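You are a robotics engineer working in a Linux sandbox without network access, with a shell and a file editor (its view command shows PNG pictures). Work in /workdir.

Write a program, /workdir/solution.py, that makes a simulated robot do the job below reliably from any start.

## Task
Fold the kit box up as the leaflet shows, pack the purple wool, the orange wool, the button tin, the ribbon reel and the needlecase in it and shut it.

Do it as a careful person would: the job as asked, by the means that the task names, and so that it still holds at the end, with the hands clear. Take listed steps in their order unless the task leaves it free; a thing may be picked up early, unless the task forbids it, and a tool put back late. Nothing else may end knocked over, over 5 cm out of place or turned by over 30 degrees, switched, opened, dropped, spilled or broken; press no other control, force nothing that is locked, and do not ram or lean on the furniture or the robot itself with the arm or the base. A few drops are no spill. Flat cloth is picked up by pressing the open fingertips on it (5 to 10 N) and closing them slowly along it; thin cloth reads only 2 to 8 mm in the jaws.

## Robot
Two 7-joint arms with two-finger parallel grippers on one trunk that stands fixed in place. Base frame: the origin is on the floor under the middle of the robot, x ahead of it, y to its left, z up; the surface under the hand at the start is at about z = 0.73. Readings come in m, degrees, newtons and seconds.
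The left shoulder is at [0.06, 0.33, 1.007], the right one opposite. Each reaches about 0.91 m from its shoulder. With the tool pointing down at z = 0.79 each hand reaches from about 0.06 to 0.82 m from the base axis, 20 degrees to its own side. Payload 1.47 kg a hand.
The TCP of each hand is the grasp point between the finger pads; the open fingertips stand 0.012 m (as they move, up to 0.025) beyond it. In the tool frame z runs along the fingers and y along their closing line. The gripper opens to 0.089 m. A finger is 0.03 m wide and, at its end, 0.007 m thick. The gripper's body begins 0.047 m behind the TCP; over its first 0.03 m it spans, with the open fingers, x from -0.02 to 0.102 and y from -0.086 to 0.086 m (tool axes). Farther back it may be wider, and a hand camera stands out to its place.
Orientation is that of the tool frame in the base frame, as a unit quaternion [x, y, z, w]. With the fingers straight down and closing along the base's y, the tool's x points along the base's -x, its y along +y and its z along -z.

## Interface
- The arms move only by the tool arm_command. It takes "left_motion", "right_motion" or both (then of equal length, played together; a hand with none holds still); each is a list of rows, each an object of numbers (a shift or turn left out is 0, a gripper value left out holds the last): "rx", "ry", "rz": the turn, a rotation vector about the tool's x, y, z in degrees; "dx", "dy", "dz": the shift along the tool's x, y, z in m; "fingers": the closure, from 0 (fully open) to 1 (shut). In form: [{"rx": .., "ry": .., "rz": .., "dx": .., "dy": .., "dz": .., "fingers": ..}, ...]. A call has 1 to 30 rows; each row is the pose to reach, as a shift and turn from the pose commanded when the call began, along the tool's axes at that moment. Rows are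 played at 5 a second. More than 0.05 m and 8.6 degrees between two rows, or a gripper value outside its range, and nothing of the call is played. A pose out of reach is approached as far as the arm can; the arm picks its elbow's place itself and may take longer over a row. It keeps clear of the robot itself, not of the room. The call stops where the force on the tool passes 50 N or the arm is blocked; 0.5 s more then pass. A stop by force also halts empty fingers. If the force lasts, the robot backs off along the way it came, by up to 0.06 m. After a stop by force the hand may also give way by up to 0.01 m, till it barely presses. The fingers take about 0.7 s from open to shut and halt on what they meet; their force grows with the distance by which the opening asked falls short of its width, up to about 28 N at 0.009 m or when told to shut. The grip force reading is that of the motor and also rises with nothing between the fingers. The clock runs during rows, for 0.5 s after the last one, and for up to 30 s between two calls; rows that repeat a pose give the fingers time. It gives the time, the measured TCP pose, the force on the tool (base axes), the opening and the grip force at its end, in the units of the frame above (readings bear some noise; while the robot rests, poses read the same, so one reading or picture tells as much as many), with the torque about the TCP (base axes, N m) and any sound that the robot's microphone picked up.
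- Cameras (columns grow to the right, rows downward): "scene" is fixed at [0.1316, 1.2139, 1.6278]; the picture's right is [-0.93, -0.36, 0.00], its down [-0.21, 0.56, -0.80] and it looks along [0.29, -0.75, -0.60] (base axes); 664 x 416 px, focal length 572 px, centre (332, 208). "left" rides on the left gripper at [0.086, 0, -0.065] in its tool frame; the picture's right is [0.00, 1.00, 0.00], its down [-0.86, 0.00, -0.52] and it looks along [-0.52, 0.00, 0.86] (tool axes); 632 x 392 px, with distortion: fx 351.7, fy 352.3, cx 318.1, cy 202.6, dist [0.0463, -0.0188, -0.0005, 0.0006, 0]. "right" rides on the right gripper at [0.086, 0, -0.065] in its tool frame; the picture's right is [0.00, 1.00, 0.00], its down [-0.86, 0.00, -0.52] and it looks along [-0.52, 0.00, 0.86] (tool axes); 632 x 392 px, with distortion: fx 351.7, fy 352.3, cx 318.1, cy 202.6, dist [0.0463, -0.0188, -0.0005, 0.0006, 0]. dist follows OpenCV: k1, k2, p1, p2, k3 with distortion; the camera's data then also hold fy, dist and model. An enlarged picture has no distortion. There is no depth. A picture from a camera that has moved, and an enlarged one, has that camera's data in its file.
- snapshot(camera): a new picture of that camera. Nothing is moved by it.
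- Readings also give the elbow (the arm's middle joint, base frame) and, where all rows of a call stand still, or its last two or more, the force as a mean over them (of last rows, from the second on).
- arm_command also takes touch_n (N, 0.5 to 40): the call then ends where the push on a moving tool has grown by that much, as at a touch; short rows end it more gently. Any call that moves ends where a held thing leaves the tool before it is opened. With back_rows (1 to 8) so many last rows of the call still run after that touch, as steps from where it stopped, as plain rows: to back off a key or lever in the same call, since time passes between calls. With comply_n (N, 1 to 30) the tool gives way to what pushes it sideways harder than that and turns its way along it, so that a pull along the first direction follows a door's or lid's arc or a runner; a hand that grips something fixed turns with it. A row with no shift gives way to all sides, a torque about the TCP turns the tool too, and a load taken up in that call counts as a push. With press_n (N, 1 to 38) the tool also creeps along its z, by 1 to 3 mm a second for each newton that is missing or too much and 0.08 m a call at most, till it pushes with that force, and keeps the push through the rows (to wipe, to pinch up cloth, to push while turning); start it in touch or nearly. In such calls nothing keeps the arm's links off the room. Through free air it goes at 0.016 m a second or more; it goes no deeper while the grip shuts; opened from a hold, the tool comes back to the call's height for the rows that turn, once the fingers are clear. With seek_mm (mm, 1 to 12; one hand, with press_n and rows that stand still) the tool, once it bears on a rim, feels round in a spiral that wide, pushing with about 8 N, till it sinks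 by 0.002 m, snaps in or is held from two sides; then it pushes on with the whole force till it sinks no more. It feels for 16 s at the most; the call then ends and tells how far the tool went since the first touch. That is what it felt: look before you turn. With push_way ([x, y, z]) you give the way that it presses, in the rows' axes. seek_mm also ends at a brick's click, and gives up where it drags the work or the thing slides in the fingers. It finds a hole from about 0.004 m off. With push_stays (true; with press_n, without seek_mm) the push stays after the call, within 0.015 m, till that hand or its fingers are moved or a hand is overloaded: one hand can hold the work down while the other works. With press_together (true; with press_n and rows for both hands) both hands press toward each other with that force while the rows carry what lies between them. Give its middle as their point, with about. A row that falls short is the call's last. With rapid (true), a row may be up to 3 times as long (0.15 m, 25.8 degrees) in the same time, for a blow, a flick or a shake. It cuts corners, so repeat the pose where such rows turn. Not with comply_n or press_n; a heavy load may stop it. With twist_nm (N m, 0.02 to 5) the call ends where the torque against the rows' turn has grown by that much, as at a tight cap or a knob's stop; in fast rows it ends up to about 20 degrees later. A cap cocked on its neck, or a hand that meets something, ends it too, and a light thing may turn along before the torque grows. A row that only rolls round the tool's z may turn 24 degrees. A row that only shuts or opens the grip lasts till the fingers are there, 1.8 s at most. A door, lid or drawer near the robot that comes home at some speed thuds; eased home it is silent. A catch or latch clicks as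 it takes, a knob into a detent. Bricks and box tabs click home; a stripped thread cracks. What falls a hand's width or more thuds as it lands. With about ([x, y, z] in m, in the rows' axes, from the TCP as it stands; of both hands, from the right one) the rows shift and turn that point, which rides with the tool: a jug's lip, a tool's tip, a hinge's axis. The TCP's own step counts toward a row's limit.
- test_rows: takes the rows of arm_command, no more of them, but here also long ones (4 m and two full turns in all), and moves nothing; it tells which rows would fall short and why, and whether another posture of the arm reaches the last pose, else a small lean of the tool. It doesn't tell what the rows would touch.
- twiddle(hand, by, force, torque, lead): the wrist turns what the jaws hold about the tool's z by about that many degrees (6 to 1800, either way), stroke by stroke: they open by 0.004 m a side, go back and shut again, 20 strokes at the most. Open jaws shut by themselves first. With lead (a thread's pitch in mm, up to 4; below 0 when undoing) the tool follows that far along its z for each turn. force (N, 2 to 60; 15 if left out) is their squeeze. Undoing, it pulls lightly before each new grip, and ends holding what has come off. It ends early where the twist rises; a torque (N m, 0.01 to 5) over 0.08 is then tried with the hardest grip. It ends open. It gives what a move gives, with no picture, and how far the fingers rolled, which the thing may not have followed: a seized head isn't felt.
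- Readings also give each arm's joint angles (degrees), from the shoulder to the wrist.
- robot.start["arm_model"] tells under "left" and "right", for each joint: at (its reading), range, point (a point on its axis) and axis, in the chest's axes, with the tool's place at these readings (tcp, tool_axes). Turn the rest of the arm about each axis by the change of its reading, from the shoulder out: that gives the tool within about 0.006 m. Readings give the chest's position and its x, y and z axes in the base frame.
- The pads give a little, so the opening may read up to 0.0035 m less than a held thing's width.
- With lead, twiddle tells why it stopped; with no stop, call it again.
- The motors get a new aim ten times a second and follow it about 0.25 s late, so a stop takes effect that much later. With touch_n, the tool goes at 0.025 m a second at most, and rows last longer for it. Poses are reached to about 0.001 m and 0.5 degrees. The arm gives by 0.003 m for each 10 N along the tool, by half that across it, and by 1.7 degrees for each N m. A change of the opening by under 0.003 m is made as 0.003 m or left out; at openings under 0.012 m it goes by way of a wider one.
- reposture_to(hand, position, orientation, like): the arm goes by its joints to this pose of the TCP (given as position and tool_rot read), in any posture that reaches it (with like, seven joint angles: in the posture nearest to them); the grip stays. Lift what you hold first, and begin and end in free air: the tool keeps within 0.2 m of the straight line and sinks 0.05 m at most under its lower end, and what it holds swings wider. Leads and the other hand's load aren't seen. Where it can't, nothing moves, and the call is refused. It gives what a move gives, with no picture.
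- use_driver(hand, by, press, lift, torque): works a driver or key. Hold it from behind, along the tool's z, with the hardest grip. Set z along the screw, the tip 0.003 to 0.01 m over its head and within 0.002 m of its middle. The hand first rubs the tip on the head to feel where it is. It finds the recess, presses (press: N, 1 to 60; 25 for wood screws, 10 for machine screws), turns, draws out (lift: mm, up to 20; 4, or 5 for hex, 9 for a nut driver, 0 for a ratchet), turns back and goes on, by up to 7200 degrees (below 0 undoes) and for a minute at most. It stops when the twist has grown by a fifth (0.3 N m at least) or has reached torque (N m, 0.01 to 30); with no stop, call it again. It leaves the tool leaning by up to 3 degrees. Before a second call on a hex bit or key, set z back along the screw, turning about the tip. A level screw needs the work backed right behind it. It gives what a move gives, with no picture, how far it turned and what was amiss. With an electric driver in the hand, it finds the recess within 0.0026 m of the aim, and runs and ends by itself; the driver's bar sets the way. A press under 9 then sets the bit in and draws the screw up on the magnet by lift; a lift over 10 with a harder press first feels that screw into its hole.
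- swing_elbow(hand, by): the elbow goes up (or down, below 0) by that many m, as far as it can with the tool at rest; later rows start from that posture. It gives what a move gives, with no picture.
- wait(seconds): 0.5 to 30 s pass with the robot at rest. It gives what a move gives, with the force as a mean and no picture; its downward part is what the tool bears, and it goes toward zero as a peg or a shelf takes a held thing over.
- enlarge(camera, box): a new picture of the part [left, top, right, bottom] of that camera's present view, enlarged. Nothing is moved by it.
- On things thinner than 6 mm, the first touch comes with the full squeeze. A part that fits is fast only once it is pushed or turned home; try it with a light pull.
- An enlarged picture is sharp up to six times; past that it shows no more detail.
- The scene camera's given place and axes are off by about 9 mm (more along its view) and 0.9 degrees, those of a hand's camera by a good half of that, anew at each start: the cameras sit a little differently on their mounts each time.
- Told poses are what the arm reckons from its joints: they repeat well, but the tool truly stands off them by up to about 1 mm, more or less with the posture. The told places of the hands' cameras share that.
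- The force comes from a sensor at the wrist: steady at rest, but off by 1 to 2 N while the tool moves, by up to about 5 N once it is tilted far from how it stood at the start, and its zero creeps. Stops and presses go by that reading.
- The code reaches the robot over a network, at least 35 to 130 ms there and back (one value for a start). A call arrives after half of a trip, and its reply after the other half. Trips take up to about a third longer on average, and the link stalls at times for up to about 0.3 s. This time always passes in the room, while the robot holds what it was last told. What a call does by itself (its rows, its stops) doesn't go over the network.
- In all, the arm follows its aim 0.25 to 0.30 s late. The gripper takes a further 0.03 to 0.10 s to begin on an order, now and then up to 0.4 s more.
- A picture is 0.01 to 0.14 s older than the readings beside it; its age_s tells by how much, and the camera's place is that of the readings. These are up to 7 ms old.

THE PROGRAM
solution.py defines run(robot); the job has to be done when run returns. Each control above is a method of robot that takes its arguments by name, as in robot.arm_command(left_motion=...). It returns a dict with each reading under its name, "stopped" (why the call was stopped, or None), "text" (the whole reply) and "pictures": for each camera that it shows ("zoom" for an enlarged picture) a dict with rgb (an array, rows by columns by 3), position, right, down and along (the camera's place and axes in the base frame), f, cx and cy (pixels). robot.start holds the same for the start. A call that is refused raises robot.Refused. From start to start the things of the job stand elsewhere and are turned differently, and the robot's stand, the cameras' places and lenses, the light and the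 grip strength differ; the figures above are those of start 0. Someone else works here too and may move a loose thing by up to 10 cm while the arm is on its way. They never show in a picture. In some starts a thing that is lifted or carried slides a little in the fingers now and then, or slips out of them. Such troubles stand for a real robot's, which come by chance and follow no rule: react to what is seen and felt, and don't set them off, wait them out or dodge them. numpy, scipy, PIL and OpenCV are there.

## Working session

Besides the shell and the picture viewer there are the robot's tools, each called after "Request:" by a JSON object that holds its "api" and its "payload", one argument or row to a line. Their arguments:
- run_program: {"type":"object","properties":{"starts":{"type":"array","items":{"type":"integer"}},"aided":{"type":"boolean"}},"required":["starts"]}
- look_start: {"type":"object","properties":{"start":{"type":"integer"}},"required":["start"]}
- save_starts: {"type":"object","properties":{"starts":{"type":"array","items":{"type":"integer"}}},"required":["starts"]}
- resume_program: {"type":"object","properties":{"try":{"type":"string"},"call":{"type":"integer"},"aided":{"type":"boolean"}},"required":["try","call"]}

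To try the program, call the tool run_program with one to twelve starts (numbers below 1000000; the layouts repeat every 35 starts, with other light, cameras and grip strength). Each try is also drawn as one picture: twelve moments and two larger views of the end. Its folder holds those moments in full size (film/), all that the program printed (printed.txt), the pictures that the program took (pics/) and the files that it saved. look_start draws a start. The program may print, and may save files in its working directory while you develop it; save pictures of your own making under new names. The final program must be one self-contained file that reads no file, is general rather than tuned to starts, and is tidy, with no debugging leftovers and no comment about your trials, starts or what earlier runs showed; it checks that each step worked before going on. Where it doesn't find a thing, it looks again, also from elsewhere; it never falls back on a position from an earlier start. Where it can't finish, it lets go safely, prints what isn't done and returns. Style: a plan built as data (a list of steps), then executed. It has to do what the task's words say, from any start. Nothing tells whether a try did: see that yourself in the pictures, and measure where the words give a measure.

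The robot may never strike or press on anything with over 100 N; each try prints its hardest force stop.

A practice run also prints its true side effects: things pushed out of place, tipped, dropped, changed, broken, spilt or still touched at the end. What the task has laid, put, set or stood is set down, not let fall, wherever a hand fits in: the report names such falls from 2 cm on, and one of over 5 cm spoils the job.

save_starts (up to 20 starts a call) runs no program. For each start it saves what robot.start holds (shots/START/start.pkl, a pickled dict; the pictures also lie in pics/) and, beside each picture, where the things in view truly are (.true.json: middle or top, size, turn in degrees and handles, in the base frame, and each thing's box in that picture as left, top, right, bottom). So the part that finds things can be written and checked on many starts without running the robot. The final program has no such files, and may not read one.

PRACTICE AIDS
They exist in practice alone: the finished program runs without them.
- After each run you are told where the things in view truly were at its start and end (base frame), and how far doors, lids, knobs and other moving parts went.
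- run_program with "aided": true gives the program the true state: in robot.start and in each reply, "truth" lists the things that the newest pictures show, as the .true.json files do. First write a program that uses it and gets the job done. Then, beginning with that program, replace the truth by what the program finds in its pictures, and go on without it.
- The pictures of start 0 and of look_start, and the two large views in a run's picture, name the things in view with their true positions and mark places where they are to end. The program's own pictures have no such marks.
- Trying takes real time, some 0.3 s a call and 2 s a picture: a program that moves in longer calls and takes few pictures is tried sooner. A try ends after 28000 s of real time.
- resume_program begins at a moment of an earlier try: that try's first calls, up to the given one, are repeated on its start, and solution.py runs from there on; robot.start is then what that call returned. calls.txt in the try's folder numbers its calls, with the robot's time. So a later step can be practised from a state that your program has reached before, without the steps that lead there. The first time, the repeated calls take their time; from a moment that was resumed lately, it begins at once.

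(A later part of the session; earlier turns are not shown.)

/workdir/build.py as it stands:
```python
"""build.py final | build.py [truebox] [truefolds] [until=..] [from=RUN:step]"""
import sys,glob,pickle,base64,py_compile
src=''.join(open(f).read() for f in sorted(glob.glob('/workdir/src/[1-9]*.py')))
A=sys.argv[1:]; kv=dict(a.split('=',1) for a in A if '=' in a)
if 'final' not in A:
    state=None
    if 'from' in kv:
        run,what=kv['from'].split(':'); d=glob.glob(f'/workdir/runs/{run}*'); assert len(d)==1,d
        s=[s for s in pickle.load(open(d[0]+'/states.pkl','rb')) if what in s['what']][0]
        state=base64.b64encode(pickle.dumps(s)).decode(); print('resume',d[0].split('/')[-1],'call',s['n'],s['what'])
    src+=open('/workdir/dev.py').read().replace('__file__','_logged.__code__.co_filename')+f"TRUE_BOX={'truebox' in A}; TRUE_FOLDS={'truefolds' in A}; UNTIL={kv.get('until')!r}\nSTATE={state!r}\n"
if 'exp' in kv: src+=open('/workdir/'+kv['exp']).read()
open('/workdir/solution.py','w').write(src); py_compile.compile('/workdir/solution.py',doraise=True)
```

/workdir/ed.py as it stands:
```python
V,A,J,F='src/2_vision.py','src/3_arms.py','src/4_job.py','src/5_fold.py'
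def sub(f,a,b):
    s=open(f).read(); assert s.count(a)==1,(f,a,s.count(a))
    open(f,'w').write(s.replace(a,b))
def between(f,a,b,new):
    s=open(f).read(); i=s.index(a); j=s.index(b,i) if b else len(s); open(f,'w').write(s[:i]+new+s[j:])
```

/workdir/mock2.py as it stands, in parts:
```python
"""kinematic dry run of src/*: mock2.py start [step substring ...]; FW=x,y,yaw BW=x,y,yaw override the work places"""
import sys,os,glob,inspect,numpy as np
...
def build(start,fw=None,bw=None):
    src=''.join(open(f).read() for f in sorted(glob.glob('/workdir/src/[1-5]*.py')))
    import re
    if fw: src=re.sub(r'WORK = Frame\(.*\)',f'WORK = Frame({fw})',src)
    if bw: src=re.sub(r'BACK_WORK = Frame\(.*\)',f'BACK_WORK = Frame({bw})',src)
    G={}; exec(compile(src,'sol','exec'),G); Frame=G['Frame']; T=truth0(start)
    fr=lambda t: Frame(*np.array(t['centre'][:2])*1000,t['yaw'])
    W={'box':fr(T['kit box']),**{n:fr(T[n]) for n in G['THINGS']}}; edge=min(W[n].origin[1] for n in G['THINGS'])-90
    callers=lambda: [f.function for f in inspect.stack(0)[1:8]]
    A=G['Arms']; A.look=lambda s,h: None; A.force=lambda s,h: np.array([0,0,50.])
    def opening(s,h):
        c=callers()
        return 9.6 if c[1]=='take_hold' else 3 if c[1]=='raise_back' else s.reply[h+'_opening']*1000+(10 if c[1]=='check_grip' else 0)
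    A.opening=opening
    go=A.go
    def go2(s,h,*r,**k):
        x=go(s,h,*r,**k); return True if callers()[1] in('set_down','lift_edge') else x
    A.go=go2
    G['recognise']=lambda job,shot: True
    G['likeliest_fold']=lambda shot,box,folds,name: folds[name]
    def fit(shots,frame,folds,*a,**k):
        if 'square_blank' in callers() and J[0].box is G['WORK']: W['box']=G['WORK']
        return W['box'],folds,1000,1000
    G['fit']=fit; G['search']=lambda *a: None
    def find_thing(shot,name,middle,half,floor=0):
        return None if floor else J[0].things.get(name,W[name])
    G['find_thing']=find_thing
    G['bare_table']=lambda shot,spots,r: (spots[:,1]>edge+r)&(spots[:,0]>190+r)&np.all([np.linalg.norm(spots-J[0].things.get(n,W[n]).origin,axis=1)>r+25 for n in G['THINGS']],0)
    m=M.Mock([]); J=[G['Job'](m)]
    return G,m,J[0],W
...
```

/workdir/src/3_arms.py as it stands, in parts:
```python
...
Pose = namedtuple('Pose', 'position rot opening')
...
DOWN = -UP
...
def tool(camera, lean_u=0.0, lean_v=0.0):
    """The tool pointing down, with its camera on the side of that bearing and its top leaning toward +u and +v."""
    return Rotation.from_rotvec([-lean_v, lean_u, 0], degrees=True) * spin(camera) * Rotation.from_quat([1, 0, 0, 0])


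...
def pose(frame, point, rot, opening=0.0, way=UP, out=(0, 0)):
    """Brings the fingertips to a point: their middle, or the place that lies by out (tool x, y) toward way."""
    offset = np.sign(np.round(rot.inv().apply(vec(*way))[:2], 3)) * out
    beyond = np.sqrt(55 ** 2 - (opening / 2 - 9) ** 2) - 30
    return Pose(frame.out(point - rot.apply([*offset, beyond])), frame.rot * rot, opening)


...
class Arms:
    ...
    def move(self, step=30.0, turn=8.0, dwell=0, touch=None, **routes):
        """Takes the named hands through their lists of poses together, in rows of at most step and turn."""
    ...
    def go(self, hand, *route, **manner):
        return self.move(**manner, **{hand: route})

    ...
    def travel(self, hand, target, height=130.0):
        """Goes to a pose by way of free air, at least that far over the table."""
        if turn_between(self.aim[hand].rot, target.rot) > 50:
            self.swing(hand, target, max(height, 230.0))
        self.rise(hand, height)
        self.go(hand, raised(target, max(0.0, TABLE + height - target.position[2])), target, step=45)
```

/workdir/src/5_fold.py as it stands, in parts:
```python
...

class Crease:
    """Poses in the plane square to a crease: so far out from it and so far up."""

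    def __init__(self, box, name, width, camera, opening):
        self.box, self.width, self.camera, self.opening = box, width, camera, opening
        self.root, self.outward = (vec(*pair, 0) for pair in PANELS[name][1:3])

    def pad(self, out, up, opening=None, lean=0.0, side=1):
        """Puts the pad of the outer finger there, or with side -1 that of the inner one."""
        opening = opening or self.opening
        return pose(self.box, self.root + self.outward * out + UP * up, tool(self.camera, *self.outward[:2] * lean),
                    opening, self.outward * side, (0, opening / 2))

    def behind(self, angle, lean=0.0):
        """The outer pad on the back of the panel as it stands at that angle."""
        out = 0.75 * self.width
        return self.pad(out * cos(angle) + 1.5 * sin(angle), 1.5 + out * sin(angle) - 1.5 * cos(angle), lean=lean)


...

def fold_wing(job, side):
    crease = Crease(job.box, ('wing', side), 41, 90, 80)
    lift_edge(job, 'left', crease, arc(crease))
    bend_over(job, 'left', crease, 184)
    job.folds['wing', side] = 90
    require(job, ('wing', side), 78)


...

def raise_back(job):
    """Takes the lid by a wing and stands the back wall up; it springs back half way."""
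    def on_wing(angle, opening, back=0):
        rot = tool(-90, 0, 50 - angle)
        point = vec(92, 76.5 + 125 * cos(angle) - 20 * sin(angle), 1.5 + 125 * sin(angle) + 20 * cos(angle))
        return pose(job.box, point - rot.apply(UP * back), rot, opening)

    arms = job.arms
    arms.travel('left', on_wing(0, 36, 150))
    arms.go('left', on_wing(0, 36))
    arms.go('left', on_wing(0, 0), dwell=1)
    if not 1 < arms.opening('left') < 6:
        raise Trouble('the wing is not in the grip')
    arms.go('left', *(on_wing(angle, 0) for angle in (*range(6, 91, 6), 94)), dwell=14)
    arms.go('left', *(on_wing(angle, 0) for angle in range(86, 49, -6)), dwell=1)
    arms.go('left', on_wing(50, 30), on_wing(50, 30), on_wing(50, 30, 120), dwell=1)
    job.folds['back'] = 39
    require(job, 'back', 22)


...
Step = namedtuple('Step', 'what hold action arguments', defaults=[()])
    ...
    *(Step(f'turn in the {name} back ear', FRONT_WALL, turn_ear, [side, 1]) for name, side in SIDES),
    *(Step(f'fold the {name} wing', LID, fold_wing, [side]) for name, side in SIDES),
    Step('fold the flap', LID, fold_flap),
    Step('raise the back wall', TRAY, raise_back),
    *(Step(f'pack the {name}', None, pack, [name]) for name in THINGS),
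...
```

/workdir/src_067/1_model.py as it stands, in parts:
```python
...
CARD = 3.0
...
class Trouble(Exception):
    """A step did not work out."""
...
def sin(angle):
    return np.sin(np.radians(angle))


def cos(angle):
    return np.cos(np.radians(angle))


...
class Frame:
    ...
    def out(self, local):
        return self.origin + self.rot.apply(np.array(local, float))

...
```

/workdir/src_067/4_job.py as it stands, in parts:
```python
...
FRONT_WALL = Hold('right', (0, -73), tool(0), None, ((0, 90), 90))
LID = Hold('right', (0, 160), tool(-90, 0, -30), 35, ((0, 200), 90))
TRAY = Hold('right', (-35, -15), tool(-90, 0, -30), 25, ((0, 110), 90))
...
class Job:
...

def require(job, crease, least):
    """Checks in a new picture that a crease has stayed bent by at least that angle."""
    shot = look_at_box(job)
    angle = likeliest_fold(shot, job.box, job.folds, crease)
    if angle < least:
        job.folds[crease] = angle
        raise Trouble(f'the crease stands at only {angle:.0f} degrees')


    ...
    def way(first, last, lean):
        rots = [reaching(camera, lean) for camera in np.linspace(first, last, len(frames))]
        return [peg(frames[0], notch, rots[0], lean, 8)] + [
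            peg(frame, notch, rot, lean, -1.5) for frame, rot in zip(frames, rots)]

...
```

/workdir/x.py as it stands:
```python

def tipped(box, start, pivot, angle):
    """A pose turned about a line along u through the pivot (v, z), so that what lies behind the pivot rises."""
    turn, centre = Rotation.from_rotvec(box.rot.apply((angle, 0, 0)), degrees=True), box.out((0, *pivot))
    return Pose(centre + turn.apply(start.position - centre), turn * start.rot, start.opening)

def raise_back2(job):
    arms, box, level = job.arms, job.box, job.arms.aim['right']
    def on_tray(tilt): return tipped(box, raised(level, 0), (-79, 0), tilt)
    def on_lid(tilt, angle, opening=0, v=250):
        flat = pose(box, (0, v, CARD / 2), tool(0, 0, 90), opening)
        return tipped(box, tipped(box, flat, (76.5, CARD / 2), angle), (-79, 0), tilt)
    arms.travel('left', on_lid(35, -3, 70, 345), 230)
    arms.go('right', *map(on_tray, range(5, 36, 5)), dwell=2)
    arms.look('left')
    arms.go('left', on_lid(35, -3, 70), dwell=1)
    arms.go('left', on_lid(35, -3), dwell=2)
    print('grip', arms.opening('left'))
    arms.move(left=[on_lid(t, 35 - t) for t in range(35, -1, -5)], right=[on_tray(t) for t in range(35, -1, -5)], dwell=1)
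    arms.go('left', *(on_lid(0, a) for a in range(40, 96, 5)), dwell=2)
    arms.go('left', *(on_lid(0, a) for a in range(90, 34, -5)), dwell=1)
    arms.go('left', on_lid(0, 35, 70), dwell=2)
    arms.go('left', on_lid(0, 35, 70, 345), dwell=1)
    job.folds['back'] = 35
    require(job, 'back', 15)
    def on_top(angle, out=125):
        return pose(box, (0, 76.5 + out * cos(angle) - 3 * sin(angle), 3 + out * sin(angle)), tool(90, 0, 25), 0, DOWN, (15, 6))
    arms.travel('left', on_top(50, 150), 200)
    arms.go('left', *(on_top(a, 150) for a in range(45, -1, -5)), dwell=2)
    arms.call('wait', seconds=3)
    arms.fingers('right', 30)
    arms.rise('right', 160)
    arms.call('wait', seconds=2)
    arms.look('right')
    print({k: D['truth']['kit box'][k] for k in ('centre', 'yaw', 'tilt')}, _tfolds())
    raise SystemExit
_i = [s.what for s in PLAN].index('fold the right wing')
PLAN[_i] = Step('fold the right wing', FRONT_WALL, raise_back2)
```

```bash
cd /workdir && python3 - <<'E'
from ed import *
sub(F,'''def fold_wing(job, side):''','''def tipped(box, start, pivot, angle):
    """A pose turned about a line along u through the pivot (v, z), so that what lies behind the pivot rises."""
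    turn, centre = Rotation.from_rotvec(box.rot.apply((angle, 0, 0)), degrees=True), box.out((0, *pivot))
    return Pose(centre + turn.apply(start.position - centre), turn * start.rot, start.opening)


def raise_back(job):
    """The right hand tilts the tray so that the left one can take the lid by its end and stand the back wall up."""
    arms, box, level, begin = job.arms, job.box, job.arms.aim['right'], job.folds.get('back', 0)
    tilts = np.linspace(max(35 - begin, 0), 0, 8)

    def on_lid(angle, tilt=0, opening=0, v=250):
        flat = pose(box, (0, v, CARD / 2), tool(0, 0, 90), opening)
        return tipped(box, tipped(box, flat, BACK_CREASE, angle), FRONT_EDGE, tilt)

    arms.travel('left', on_lid(begin - 3, tilts[0], 70, 345), 230)
    arms.go('right', *(tipped(box, level, FRONT_EDGE, tilt) for tilt in tilts[::-1]), dwell=2)
    arms.go('left', on_lid(begin - 3, tilts[0], 70), dwell=1)
    arms.go('left', on_lid(begin - 3, tilts[0]), dwell=2)
    if not 1 < arms.opening('left') < 6:
        arms.go('left', on_lid(begin, tilts[0], 70), on_lid(begin, tilts[0], 70, 345))
        arms.go('right', *(tipped(box, level, FRONT_EDGE, tilt) for tilt in tilts), dwell=1)
        raise Trouble('the lid is not in the grip')
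    arms.move(left=[on_lid(35 - tilt, tilt) for tilt in tilts],
              right=[tipped(box, level, FRONT_EDGE, tilt) for tilt in tilts], dwell=1)
    arms.go('left', *map(on_lid, range(40, 96, 5)), dwell=2)
    arms.go('left', *map(on_lid, range(90, 34, -5)), *[on_lid(35, 0, 70)] * 3, on_lid(35, 0, 70, 345), dwell=1)
    job.folds['back'] = 35
    require(job, 'back', 15)


def lay_lid_back(job):
    """Presses the sprung lid down on the table, where its wings and flap can be creased."""
    def on_lid(angle):
        return pose(job.box, (0, 76.5 + 150 * cos(angle) - CARD * sin(angle), CARD + 150 * sin(angle)),
                    tool(90, 0, 25), 0, DOWN, (15, 6))

    job.arms.travel('left', on_lid(50), 200)
    job.arms.go('left', *map(on_lid, range(45, -1, -5)), dwell=20)
    job.arms.go('left', *map(on_lid, range(5, 41, 5)))
    job.folds['back'] = 10
    require(job, 'back', -10, 25)


def fold_wing(job, side):''')
sub(F,'''def raise_back(job):
    """Takes the lid by a wing and stands the back wall up; it springs back half way."""''','''def stand_lid_up(job):
    """Takes the lid by a wing and stands it up again; it springs back half way."""''')
sub(F,'''class Crease:''','''BACK_CREASE, FRONT_EDGE = (76.5, CARD / 2), (-79, 0)


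class Crease:''')
sub(F,'''    *(Step(f'fold the {name} wing', LID''','''    Step('raise the back wall', FRONT_WALL, raise_back),
    Step('lay the lid back', FRONT_WALL, lay_lid_back),
    *(Step(f'fold the {name} wing', LID''')
sub(F,"    Step('raise the back wall', TRAY, raise_back),","    Step('stand the lid up again', TRAY, stand_lid_up),")
sub(J,'''def require(job, crease, least):
    """Checks in a new picture that a crease has stayed bent by at least that angle."""''','''def require(job, crease, least, most=180):
    """Checks in a new picture that a crease has stayed bent by an angle within these bounds."""''')
sub(J,"    if angle < least:","    if not least <= angle <= most:")
sub(J,"the crease stands at only {angle:.0f} degrees","the crease stands at {angle:.0f} degrees")
sub('mock2.py',"c[1]=='raise_back'","c[1] in('raise_back','stand_lid_up')")
sub('build.py',"run,what=kv['from'].split(':');","run,what,*alias=kv['from'].split(':');")
sub('build.py',"        state=base64","        if alias: s['what']=alias[0]\n        state=base64")
E
python3 mock2.py 26 "back wall" "lid" wing flap; python3 build.py from=066_start26:"right wing":"raise the back wall" until=purple
```

```text
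TROUBLE roll the front wall over and lock it the tabs have not clicked home
raise the back wall    t= 258 gap   21 | l reach 535 j4  52 low 102 | r reach 518 j4  59 low  44
lay the lid back       t= 272 gap  129 | l reach 430 j4  53 low  31 | r reach 518 j2  81 low  86
fold the right wing    t= 305 gap   21 | l reach 499 j4  51 low  50 | r reach 629 j7  37 low  21
fold the left wing     t= 323 gap   21 | l reach 423 j4  20 low  56 | r reach 617 j7  44 low  21
fold the flap          t= 348 gap   23 | l reach 454 j4  49 low  55 | r reach 617 j7  44 low  21
stand the lid up again t= 381 gap    6 | l reach 606 j7  34 low  47 | r reach 617 j7  40 low  21
shut the lid           t= 436 gap   26 | l reach 546 j4  41 low  56 | r reach 578 j7  33 low  21
resume 066_start26 call 237 raise the back wall
```

Request:
{"api": "resume_program", "payload": {
  "try": "066_start26",
  "call": 237,
  "aided": true
}}

```text
start 26: the program ran to its end; ended at 616 s after 81 calls; force stops 0; side effects: kit box is still touched; picture: runs/069_start26/film.png
truly, at the start (base frame, m): kit box middle [0.583, 0.168, 0.731], turned 15.0 degrees; purple wool middle [0.57, -0.182, 0.739], turned -170.0 degrees; kit box inside top [0.583, 0.17, 0.733], turned 15.0 degrees; orange wool middle [0.484, -0.071, 0.739], turned -67.0 degrees; button tin middle [0.798, -0.015, 0.739], turned 92.0 degrees; ribbon reel middle [0.706, -0.042, 0.738], turned 151.0 degrees; needlecase middle [0.801, -0.105, 0.738], turned -151.0 degrees; kit box left back ear middle [0.44, 0.233, 0.731], turned to 0.0 degrees (shut 90.0, open 0.0); kit box back wall middle [0.556, 0.266, 0.731], turned to -0.0 degrees (shut 90.0, open 0.0); kit box left side middle [0.466, 0.136, 0.731],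 turned to 0.0 degrees (shut 90.0, open 0.0); kit box left lid wing middle [0.423, 0.332, 0.731], turned to 0.0 degrees (shut 90.0, open 0.0); kit box lid middle [0.531, 0.359, 0.731], turned to 0.0 degrees (shut 90.0, open 0.0); kit box left front ear middle [0.493, 0.037, 0.731], turned to -0.0 degrees (shut 90.0, open 0.0); kit box right back ear middle [0.673, 0.297, 0.731], turned to 0.0 degrees (shut 90.0, open 0.0); kit box front wall middle [0.61, 0.071, 0.731], turned to -0.0 degrees (shut 90.0, open 0.0); kit box lid flap middle [0.507, 0.447, 0.731], turned to 0.0 degrees (shut 90.0, open 0.0)
truly, at the end (base frame, m): kit box middle [0.474, 0.167, 0.731], turned -4.0 degrees; purple wool middle [0.57, -0.182, 0.739], turned -170.0 degrees; kit box inside top [0.474, 0.168, 0.733], turned -4.0 degrees; button tin middle [0.798, -0.015, 0.739], turned 92.0 degrees; needlecase middle [0.801, -0.105, 0.738], turned -151.0 degrees; kit box left side middle [0.378, 0.174, 0.756], turned to 89.9 degrees (shut 90.0, open 0.0); kit box inner wall middle [0.469, 0.097, 0.756], turned to 89.7 degrees (shut 90.0, open 0.0); kit box left front ear middle [0.402, 0.098, 0.756], turned to 89.6 degrees (shut 90.0, open 0.0); kit box wall top middle [0.469, 0.093, 0.781], turned to 89.5 degrees (shut 90.0, open 0.0); kit box front wall middle [0.469, 0.09, 0.756], turned to 89.4 degrees (shut 90.0, open 0.0); kit box left back ear middle [0.41, 0.247, 0.756], turned to 85.9 degrees (shut 90.0, open 0.0); kit box back wall middle [0.481, 0.262, 0.747], turned to 39.1 degrees (shut 90.0, open 0.0); kit box lid flap middle [0.49, 0.391, 0.871], turned to 58.0 degrees (shut 90.0, open 0.0); kit box right front ear middle [0.536, 0.089, 0.756], turned to 89.6 degrees (shut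 90.0, open 0.0); kit box right side middle [0.57, 0.16, 0.756], turned to 89.9 degrees (shut 90.0, open 0.0); kit box right back ear middle [0.548, 0.237, 0.756], turned to 86.0 degrees (shut 90.0, open 0.0)
truly, parts that move: kit box left back ear turns from 90 (shut) to 0 (open) degrees: 0 at the start, 0 to 90.1 on the way, 85.9 at the end; kit box back wall turns from 90 (shut) to 0 (open) degrees: -0 at the start, -0 to 90.6 on the way, 39.1 at the end; kit box left side turns from 90 (shut) to 0 (open) degrees: 0 at the start, 0 to 90 on the way, 89.9 at the end; kit box left lid wing turns from 90 (shut) to 0 (open) degrees: 0 at the start, 0 to 172 on the way, 89.7 at the end; kit box lid turns from 90 (shut) to 0 (open) degrees: 0 at the start, -2.1 to 10.3 on the way, -1.9 at the end; kit box left front ear turns from 90 (shut) to 0 (open) degrees: -0 at the start, -0 to 90 on the way, 89.6 at the end; kit box right back ear turns from 90 (shut) to 0 (open) degrees: 0 at the start, 0 to 86 on the way, 86 at the end; kit box front wall turns from 90 (shut) to 0 (open) degrees: -0 at the start, -0 to 90.5 on the way, 89.4 at the end
```

```bash
cd /workdir && r=$(ls -d runs/069*); cat $r/log.txt; grep -v ">>" $r/detail.txt | cut -c1-130 | grep "=\|STOP\|KIT" | tail -42
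```

```text
[448 #237] == raise the back wall (cpu 0)
[473 #249]   box 473 168 -3.8 True err(-0.0 0.3 0.2) 680/895 err(-0.0 0.3 0.2) 680/895
[473 #249]   fold back 33.0 true 33.5
[473 #249] == lay the lid back (cpu 2)
[488 #255]   box 473 168 -3.8 True err(-0.4 0.7 0.2) 630/835 err(-0.4 0.7 0.2) 635/840
[488 #255]   fold back 3.0 true 5.1
[488 #255] == fold the right wing (cpu 4)
[505 #265]   box 474 171 -3.7 True err(-0.1 2.0 0.2) 640/835 err(0.2 2.1 0.3) 730/920
[525 #275]   box 475 171 -3.6 True err(0.7 1.3 0.4) 630/845 err(0.7 1.3 0.4) 630/845
[525 #275]   fold ('wing', 1) 93.0 true 90.0
[525 #275] == fold the left wing (cpu 6)
[548 #287]   box 474 172 -3.8 True err(-0.7 1.5 0.2) 455/750 err(-0.7 1.5 0.2) 455/750
[548 #287]   fold ('wing', -1) 93.0 true 89.7
[548 #287] == fold the flap (cpu 8)
[575 #299]   box 475 172 -3.8 True err(-0.5 1.5 0.2) 540/780 err(-0.9 -1.4 0.2) 520/805
[575 #299]   fold flap 60.0 true 58.3
[575 #299] == stand the lid up again (cpu 9)
[590 #308]   box 474 167 -3.8 True err(-0.2 -0.4 0.2) 505/890 err(-0.1 -0.4 0.2) 505/890
[616 #318]   box 474 167 -4.0 True err(-0.1 -0.1 0.0) 770/1160 err(-0.1 -0.1 0.0) 770/1160
[616 #318]   fold back 39.0 true 39.1
[616 #318] end e-+=86 bac=39 s-=90 w-=90 lid=-2 e--=90 e++=86 fro=89 fla=58 inn=90 top=90 w+=90 s+=90 e+-=90
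#238 450.5 swing:519<travel:527 L(-0 2 1) top=92 fro=90 inn=89 e+-=90 e--=90 s+=90 s-=90 e++=86 e-+=85 KIT[473 168 2 y-4 t0] ORA[4
#240 454.1 raise_back:1084 L(-0 2 1) R(0 -1 -1) w9.6 KIT[472 153 45 y-4 t35]
#243 459.7 raise_back:1091 L(-0 3 -0) w2.8 R(0 -1 2) w10.0 lid=10 KIT[474 168 5 y-4 t2]
#244 463.1 raise_back:1093 L(-1 1 -0) w3.2 R(1 -2 2) lid=6 KIT[473 168 2 y-4 t0]
#245 468.1 raise_back:1094 L(-0 2 1) w70.8 lid=-0
#246 469.2 rise:510<swing:516 L(-0 2 1) w70.8 bac=34
#251 483.1 lay_lid_back:1106 L(0 1 1) w0.0 lid=-2 bac=1
#252 485.3 lay_lid_back:1107 L(-0 1 1) w0.0 bac=4
#256 491.3 fingers:500<take_hold:626 w30.4 top=90
#262 501.2 pin:603<take_hold:632 w0.0 KIT[473 168 7 y-4 t4]
#263 503.6 press:505<pin:604 R(-2 -4 23) w0.0 lid=0 KIT[474 169 9 y-4 t6]
#267 509.8 lift_edge:968<fold_wing:1114 w79.6 R(-1 -2 34) STOP row 4 (left hand): the force on the tool changed by as much as w
#270 517.1 lift_edge:977<fold_wing:1114 L(7 0 4) w81.2 R(-1 -2 34) w+=60
#271 520.1 bend_over:989<fold_wing:1115 L(2 -1 7) w80.8 R(-0 -2 34) w+=172
#272 522.5 bend_over:992<fold_wing:1115 w79.6 R(-1 -2 34) w+=90
#277 530.0 lift_edge:968<fold_wing:1114 w79.6 R(-1 -3 35) STOP row 4 (left hand): the force on the tool changed by as much as w
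#280 535.9 lift_edge:977<fold_wing:1114 L(-5 -3 12) w81.2 R(-1 -2 34) STOP row 3 (left hand): the held thing left the tool; the co
#281 536.7 lift_edge:977<fold_wing:1114 L(-7 1 -0) w80.4 R(-1 -3 35) w-=3
#282 539.7 lift_edge:977<fold_wing:1114 L(-16 -1 14) w83.6 R(-0 -2 34) w-=53
#283 542.7 bend_over:989<fold_wing:1115 L(-3 -2 10) w80.8 R(-1 -2 34) w-=172
#284 545.1 bend_over:992<fold_wing:1115 w78.8 R(-1 -3 35) w-=90
#290 556.9 lift_edge:968<fold_flap:1122 w80.0 R(-1 -3 35) STOP row 4 (left hand): the force on the tool changed by as much as w
#293 564.0 lift_edge:977<fold_flap:1122 L(-3 9 7) w82.4 R(-1 -3 35) fla=58
#294 567.0 bend_over:989<fold_flap:1123 L(1 4 2) w30.8 R(-1 -3 35) fla=115
#295 569.4 bend_over:992<fold_flap:1123 w30.4 R(-1 -3 35) fla=58
#300 578.5 press:505<unpin:612 R(2 3 11) w0.0 bac=6 KIT[473 167 10 y-4 t6]
#301 580.7 rise:510<take_hold:627 w0.0 KIT[473 166 1 y-4 t0]
#311 597.4 stand_lid_up:1137 L(-0 2 1) w36.0 R(-0 -0 25) lid=-2 bac=4
#313 606.8 stand_lid_up:1141 L(1 6 -1) w2.8 R(-1 -1 25) e-+=90 bac=91 lid=7
#314 609.0 stand_lid_up:1142 L(2 2 1) w2.8 R(-1 -1 25) e-+=87 lid=-2 bac=54
#315 611.2 stand_lid_up:1143 w30.0 R(-1 -1 25) bac=39
```

```bash
cd /workdir && python3 build.py && cat tr.sh lg.sh; sed -i 's/A.go=go2/A.go=go2; A.clicks=property(lambda s:2,lambda s,v:None)/' mock2.py
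```

```text
#!/bin/bash
# troubles per start
for d in /workdir/runs/$1*; do echo "--- ${d##*/}"; grep -v "==\|  fit\|  box\|  fold\|  thing" $d/log.txt | cut -c1-150; grep -h "STOP" $d/detail.txt | grep -v "changed by as much\|left the tool" | cut -c1-200; done
#!/bin/bash
# lg.sh run [pattern-to-start]
for d in /workdir/runs/$1*; do echo "--- ${d##*/}"; sed -n "/${2:-==}/,\$p" $d/log.txt | cut -c1-130 | sed 's/ (cpu.*//' | grep -v "${3:-thing }"; done
```

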